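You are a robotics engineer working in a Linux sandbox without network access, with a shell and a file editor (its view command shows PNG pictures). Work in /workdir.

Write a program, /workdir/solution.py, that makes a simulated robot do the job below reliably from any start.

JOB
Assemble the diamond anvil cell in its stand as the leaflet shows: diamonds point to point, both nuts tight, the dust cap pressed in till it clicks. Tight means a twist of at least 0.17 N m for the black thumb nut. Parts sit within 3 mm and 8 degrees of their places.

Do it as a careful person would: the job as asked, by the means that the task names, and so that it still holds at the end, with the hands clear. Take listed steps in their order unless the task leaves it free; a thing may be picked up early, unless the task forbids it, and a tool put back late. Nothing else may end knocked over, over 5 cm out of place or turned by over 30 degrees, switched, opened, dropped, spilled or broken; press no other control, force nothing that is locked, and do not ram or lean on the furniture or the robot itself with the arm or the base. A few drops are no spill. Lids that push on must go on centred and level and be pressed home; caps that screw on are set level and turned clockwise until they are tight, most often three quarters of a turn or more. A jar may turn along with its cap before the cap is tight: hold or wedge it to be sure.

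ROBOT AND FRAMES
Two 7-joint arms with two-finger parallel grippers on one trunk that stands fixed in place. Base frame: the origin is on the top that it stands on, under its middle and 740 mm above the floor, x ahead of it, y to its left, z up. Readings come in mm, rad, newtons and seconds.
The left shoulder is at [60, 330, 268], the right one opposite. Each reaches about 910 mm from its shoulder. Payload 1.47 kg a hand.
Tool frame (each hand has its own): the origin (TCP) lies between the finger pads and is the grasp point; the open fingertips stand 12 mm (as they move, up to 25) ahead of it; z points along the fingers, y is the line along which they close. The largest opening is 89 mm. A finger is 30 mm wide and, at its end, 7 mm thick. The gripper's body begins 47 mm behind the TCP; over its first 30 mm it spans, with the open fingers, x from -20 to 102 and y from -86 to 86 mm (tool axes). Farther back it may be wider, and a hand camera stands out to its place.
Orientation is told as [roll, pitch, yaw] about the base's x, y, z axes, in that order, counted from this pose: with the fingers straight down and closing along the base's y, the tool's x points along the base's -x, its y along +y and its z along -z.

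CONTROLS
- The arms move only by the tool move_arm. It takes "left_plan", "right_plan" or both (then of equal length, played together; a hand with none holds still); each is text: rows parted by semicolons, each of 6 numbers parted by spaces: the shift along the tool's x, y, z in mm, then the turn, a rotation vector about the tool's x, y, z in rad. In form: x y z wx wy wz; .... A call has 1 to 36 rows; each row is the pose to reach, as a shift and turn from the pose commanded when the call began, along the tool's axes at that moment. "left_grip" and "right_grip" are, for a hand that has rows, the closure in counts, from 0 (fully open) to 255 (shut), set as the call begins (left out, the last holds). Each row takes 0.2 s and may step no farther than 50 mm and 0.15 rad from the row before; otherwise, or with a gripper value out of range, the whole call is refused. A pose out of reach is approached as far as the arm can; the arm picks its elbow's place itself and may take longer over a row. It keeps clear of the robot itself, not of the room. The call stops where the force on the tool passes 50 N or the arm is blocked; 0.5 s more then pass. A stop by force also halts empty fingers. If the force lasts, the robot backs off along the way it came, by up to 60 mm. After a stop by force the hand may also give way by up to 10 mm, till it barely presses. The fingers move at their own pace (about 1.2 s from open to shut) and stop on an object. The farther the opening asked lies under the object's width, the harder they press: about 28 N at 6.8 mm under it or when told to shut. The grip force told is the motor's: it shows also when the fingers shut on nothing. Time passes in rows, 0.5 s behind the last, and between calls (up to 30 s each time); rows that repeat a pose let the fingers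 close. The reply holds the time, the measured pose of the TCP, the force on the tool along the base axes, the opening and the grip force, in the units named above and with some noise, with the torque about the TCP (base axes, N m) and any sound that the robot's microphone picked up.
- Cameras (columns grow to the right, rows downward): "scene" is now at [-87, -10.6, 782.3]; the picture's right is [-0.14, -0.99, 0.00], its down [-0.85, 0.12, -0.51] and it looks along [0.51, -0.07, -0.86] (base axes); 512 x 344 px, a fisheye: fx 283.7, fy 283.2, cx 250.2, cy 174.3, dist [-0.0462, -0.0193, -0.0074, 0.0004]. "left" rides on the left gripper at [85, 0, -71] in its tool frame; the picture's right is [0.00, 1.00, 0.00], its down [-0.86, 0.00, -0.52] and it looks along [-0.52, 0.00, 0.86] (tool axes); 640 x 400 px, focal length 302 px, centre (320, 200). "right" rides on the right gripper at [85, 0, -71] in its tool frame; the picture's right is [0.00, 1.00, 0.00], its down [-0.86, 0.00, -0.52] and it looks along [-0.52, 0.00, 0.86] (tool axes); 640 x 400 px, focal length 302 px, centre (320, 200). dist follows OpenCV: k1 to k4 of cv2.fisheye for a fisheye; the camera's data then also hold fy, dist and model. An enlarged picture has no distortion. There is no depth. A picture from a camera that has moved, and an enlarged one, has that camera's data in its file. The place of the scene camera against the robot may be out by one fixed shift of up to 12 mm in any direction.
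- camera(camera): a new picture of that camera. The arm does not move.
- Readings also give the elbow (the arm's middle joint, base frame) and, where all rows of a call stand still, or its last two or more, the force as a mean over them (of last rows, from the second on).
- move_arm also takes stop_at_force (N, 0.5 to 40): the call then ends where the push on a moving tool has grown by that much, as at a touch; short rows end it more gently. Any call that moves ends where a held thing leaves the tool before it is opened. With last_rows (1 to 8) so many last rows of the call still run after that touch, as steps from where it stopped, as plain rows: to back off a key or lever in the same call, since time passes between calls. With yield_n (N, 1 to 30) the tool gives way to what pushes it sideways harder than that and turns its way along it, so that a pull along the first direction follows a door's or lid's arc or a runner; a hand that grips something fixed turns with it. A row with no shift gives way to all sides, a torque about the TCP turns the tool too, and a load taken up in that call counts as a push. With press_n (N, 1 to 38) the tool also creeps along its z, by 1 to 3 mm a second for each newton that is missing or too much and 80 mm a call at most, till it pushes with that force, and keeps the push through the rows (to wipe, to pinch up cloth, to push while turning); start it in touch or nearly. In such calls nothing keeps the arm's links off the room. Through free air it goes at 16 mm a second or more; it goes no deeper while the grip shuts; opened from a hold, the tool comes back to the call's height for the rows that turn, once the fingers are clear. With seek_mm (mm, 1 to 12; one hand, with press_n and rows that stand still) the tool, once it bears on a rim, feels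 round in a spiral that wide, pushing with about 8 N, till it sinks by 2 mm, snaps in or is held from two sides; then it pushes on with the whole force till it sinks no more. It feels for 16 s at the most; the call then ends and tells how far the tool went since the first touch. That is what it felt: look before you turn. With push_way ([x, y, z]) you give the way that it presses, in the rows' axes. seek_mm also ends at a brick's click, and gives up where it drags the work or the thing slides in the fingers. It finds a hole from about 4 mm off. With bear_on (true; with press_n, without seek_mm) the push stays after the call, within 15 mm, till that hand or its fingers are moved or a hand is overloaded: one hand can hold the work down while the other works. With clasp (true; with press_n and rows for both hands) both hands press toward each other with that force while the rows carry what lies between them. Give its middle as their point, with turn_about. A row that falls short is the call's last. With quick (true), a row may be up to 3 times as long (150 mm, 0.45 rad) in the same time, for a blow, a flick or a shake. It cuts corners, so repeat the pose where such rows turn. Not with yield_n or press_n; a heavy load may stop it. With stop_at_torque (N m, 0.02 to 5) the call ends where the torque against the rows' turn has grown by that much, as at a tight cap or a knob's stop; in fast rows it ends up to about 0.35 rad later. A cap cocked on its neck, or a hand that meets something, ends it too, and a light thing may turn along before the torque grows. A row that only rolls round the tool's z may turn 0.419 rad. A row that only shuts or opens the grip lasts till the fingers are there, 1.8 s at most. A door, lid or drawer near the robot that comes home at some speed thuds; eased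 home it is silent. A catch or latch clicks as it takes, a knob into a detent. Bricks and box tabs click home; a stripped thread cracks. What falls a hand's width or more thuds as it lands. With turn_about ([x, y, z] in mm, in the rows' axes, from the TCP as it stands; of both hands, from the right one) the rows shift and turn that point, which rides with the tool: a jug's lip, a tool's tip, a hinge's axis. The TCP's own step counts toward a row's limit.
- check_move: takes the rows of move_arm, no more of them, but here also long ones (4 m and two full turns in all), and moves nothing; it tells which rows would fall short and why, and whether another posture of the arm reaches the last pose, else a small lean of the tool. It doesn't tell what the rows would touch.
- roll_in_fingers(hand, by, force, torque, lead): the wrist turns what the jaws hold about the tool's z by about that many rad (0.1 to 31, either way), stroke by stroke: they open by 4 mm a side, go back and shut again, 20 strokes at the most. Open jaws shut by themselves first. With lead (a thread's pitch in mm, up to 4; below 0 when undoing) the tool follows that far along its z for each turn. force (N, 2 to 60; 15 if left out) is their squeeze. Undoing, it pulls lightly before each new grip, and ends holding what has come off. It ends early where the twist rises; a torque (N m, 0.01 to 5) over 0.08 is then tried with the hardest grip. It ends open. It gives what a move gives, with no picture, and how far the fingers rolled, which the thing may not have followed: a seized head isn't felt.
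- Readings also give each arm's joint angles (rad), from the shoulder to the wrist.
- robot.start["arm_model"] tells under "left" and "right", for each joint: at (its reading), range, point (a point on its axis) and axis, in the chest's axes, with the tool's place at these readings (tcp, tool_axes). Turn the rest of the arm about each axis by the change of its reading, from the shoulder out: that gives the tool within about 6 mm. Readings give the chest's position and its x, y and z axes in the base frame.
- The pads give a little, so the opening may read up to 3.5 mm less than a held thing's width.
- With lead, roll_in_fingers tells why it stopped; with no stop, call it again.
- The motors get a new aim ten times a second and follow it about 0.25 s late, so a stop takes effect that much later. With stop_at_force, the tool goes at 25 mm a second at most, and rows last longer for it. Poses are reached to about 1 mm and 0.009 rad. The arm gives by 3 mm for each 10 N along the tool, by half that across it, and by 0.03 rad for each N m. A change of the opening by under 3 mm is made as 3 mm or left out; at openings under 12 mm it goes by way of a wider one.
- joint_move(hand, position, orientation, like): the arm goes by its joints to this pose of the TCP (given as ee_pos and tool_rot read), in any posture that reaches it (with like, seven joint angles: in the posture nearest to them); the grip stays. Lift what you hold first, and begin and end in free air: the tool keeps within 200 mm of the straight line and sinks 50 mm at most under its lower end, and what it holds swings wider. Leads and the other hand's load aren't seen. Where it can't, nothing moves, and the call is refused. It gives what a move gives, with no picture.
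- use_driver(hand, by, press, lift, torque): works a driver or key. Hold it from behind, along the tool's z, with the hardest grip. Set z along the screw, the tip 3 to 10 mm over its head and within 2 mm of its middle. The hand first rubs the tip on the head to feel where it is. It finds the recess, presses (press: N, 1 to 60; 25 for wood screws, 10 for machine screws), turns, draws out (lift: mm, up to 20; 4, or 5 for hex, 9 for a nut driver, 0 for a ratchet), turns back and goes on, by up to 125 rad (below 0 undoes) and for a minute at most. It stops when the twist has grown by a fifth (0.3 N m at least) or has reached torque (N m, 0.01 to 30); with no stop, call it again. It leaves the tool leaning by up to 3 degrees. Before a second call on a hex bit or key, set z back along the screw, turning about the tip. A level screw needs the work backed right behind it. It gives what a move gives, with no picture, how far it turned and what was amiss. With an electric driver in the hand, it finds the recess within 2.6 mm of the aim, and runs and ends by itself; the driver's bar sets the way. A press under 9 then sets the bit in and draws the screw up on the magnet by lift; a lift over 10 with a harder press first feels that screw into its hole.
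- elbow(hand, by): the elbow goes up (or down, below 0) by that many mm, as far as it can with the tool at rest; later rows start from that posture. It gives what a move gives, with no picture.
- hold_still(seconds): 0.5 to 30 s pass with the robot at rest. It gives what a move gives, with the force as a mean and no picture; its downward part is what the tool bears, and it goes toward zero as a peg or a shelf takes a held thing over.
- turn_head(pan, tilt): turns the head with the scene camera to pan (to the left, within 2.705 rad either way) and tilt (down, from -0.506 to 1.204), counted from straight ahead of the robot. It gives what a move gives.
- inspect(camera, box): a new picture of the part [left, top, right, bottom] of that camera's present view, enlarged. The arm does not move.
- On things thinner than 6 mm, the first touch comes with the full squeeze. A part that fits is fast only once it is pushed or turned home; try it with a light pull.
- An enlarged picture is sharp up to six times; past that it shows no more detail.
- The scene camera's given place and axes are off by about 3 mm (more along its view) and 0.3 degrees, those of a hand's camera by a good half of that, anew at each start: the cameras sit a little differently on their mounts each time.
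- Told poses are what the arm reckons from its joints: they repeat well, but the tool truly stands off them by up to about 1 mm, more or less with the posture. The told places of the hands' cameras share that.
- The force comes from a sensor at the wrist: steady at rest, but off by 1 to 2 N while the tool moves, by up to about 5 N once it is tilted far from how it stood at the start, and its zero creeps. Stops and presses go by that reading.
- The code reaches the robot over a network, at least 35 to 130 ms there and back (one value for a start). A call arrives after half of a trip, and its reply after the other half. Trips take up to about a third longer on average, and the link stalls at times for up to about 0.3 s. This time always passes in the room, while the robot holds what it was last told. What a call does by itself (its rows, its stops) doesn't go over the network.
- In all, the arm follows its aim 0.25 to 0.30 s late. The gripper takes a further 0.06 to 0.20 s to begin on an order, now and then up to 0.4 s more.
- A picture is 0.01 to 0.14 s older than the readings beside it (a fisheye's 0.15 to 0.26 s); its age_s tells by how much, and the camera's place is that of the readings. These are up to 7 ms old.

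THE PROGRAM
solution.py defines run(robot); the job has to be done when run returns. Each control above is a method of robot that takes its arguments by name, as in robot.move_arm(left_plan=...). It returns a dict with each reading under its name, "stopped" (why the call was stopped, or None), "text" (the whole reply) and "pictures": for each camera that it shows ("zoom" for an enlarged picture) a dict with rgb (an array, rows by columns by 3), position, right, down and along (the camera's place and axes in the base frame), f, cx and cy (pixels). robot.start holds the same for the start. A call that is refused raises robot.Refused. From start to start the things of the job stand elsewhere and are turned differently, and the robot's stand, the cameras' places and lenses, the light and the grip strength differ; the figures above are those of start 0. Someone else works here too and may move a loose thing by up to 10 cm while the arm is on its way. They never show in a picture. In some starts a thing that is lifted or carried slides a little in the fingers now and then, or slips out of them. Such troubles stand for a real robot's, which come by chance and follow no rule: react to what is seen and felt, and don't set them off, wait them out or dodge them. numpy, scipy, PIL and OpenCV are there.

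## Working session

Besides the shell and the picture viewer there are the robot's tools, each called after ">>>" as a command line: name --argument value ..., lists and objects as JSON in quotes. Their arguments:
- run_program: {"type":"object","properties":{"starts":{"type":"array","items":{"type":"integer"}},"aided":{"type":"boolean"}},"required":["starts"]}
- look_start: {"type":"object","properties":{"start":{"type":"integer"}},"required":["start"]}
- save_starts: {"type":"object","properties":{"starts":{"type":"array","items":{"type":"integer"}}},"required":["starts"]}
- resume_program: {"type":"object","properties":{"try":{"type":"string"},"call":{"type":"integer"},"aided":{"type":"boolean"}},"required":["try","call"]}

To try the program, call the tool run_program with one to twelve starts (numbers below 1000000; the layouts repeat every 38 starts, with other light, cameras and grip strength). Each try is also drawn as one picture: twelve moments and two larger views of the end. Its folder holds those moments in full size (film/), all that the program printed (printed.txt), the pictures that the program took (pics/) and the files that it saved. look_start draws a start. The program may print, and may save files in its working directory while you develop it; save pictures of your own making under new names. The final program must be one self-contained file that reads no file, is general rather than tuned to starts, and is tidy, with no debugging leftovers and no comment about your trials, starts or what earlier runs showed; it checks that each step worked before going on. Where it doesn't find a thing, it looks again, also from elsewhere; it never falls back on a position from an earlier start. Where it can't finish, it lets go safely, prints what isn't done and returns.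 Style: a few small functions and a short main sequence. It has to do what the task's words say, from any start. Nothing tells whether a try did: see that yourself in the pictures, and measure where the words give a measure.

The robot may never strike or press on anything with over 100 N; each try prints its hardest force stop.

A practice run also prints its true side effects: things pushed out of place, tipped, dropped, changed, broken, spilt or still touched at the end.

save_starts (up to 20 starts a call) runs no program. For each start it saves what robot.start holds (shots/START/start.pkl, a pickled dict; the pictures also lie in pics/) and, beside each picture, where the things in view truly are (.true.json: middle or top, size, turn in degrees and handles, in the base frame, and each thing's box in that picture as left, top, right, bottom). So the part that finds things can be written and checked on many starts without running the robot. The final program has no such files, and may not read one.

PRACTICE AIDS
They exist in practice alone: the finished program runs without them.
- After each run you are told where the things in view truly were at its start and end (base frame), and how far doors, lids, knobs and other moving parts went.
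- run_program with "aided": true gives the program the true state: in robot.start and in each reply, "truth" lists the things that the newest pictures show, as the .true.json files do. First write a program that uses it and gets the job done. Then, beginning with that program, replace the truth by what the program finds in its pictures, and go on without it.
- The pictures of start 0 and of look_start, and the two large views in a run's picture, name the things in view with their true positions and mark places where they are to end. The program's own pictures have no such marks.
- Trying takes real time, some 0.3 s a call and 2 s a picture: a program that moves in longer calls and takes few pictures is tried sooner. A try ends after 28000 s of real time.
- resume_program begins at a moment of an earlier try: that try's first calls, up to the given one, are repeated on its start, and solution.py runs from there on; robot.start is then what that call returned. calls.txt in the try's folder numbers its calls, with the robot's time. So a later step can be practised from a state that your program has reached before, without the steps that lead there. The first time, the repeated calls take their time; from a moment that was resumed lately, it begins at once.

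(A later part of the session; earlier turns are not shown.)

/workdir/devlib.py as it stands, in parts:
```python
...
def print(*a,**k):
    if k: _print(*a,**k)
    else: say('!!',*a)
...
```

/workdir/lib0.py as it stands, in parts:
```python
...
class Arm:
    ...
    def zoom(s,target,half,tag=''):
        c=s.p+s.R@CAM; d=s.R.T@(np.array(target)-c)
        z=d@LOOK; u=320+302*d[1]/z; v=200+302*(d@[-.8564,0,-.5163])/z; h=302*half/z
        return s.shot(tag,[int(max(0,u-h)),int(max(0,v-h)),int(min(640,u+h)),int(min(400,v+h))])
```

View /workdir/v/a.png

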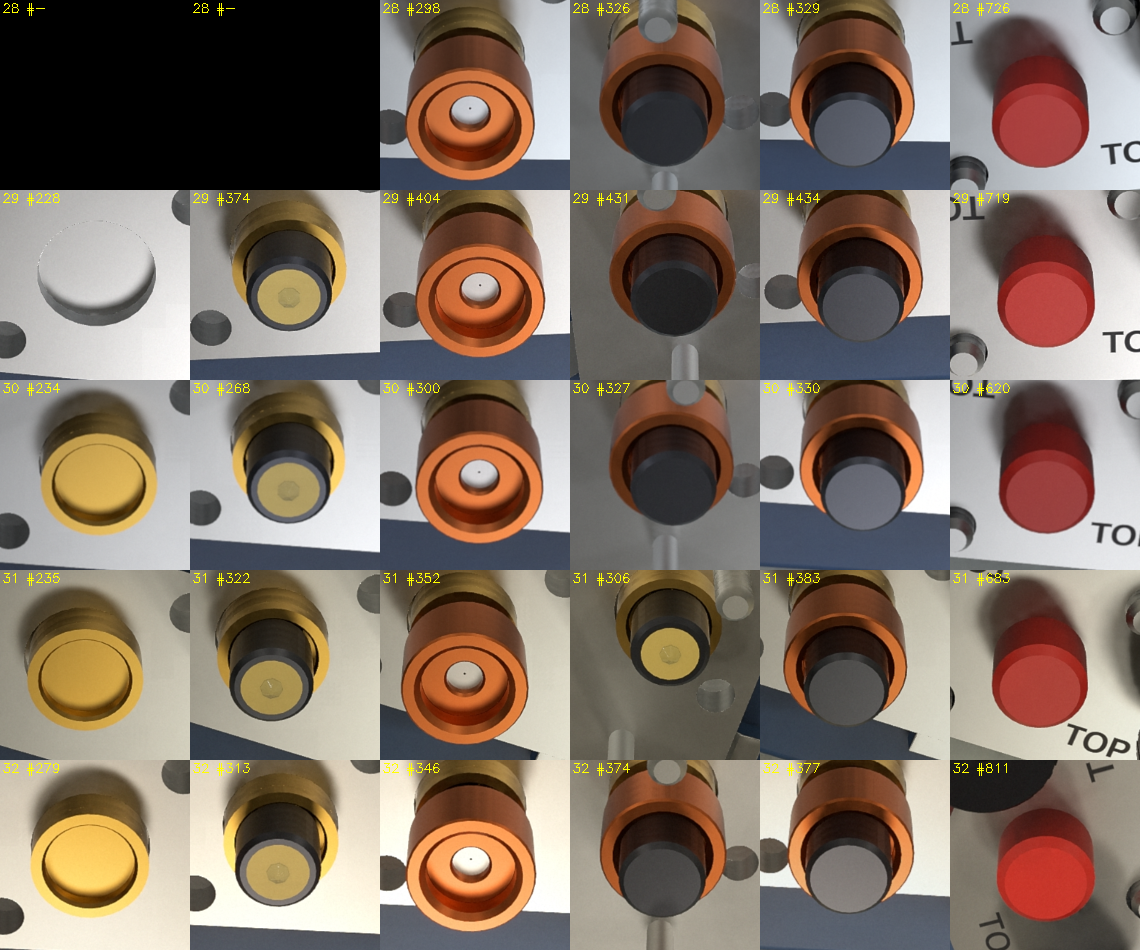

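View /workdir/v/b.png

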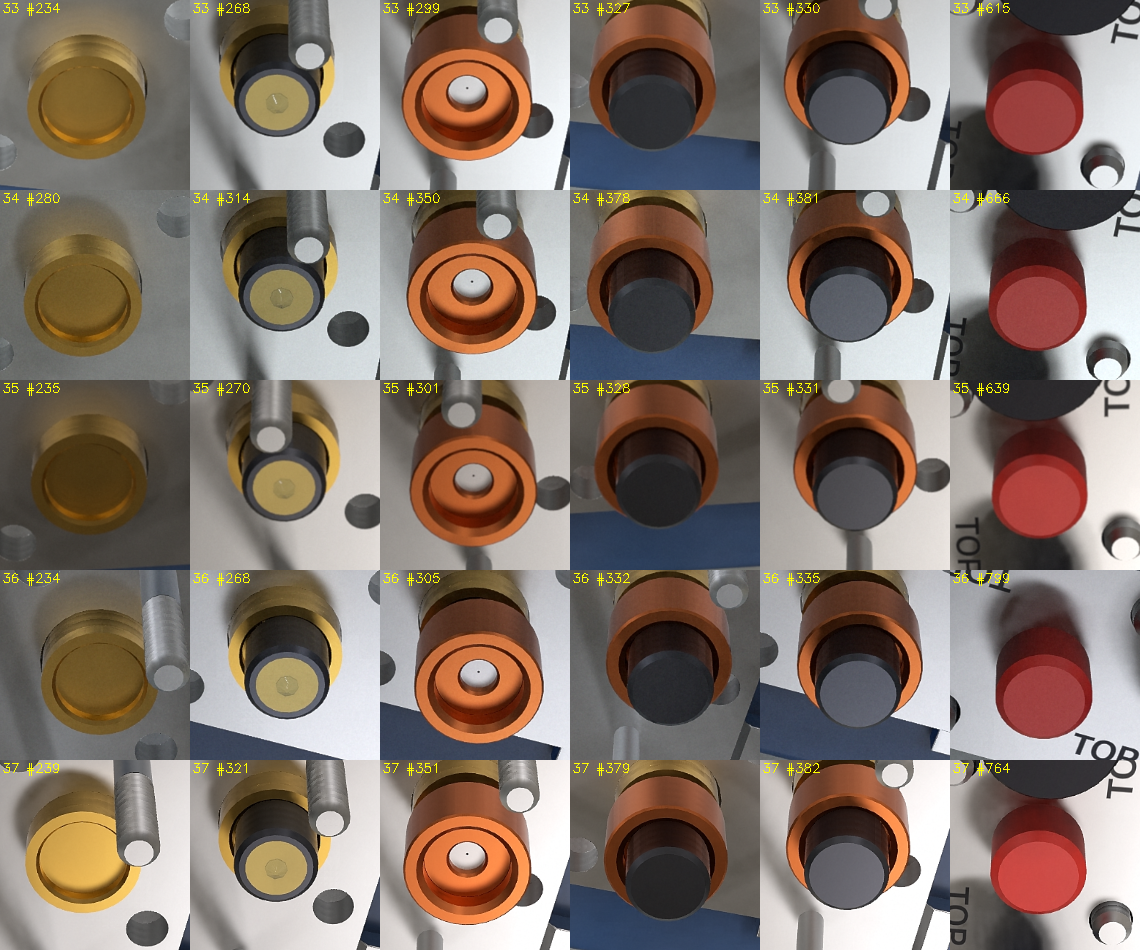

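```bash
cd /workdir && python3 - <<'EOF'
import glob,cv2,numpy as np
def get(s,lo,hi): return [f for f in sorted(glob.glob('runs/052_start%d/pics/*zoom.png'%s)) if lo<=int(f.split('/')[-1].split('_')[0])<=hi]
F=get(28,258,270)[:2]+get(34,172,256)
print(len(F))
T=[]
for f in F[:20]:
    im=cv2.resize(cv2.imread(f),(320,200),interpolation=cv2.INTER_AREA); cv2.putText(im,f[14:16]+' #'+f.split('/')[-1][:3],(2,14),0,.5,(0,255,255),1); T.append(im)
while len(T)%4: T.append(T[0]*0)
cv2.imwrite('v/a.png',np.vstack([np.hstack(T[i:i+4]) for i in range(0,len(T),4)]))
EOF
```

```text
16
```

View /workdir/v/a.png

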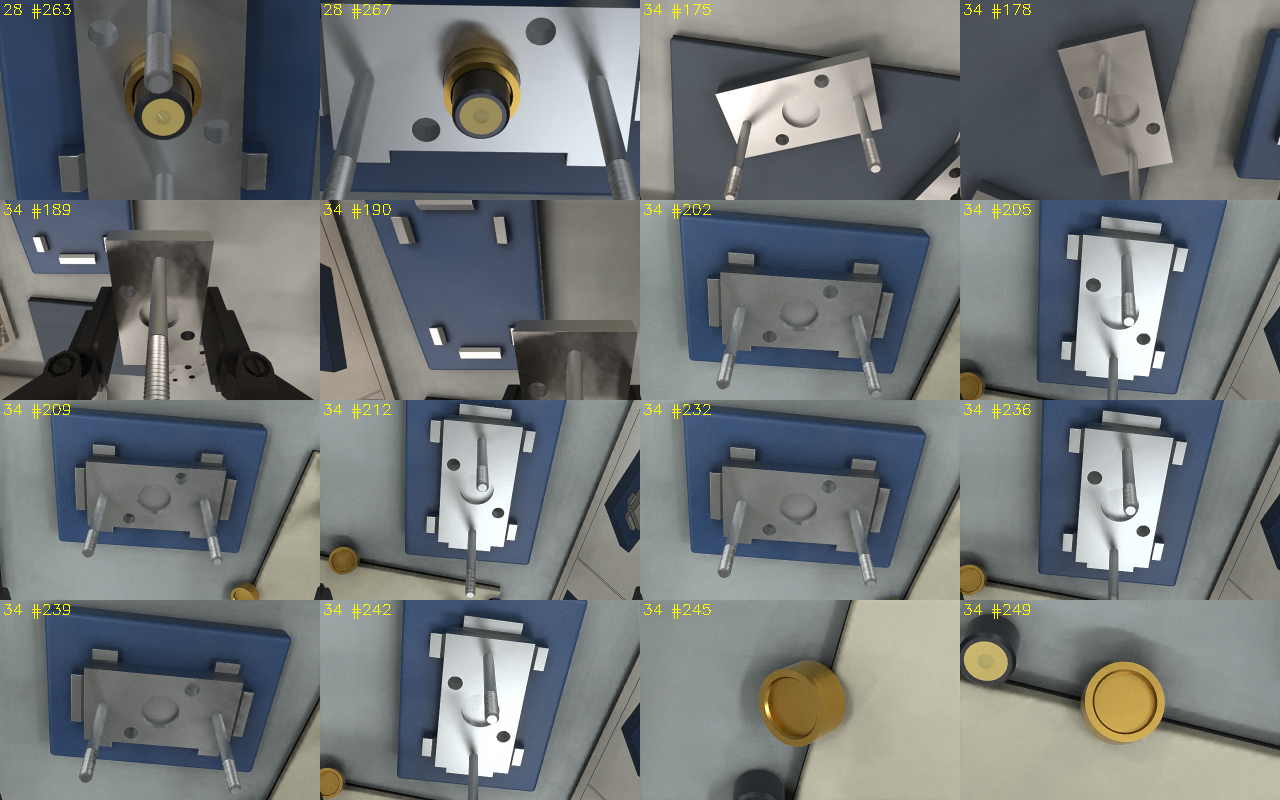

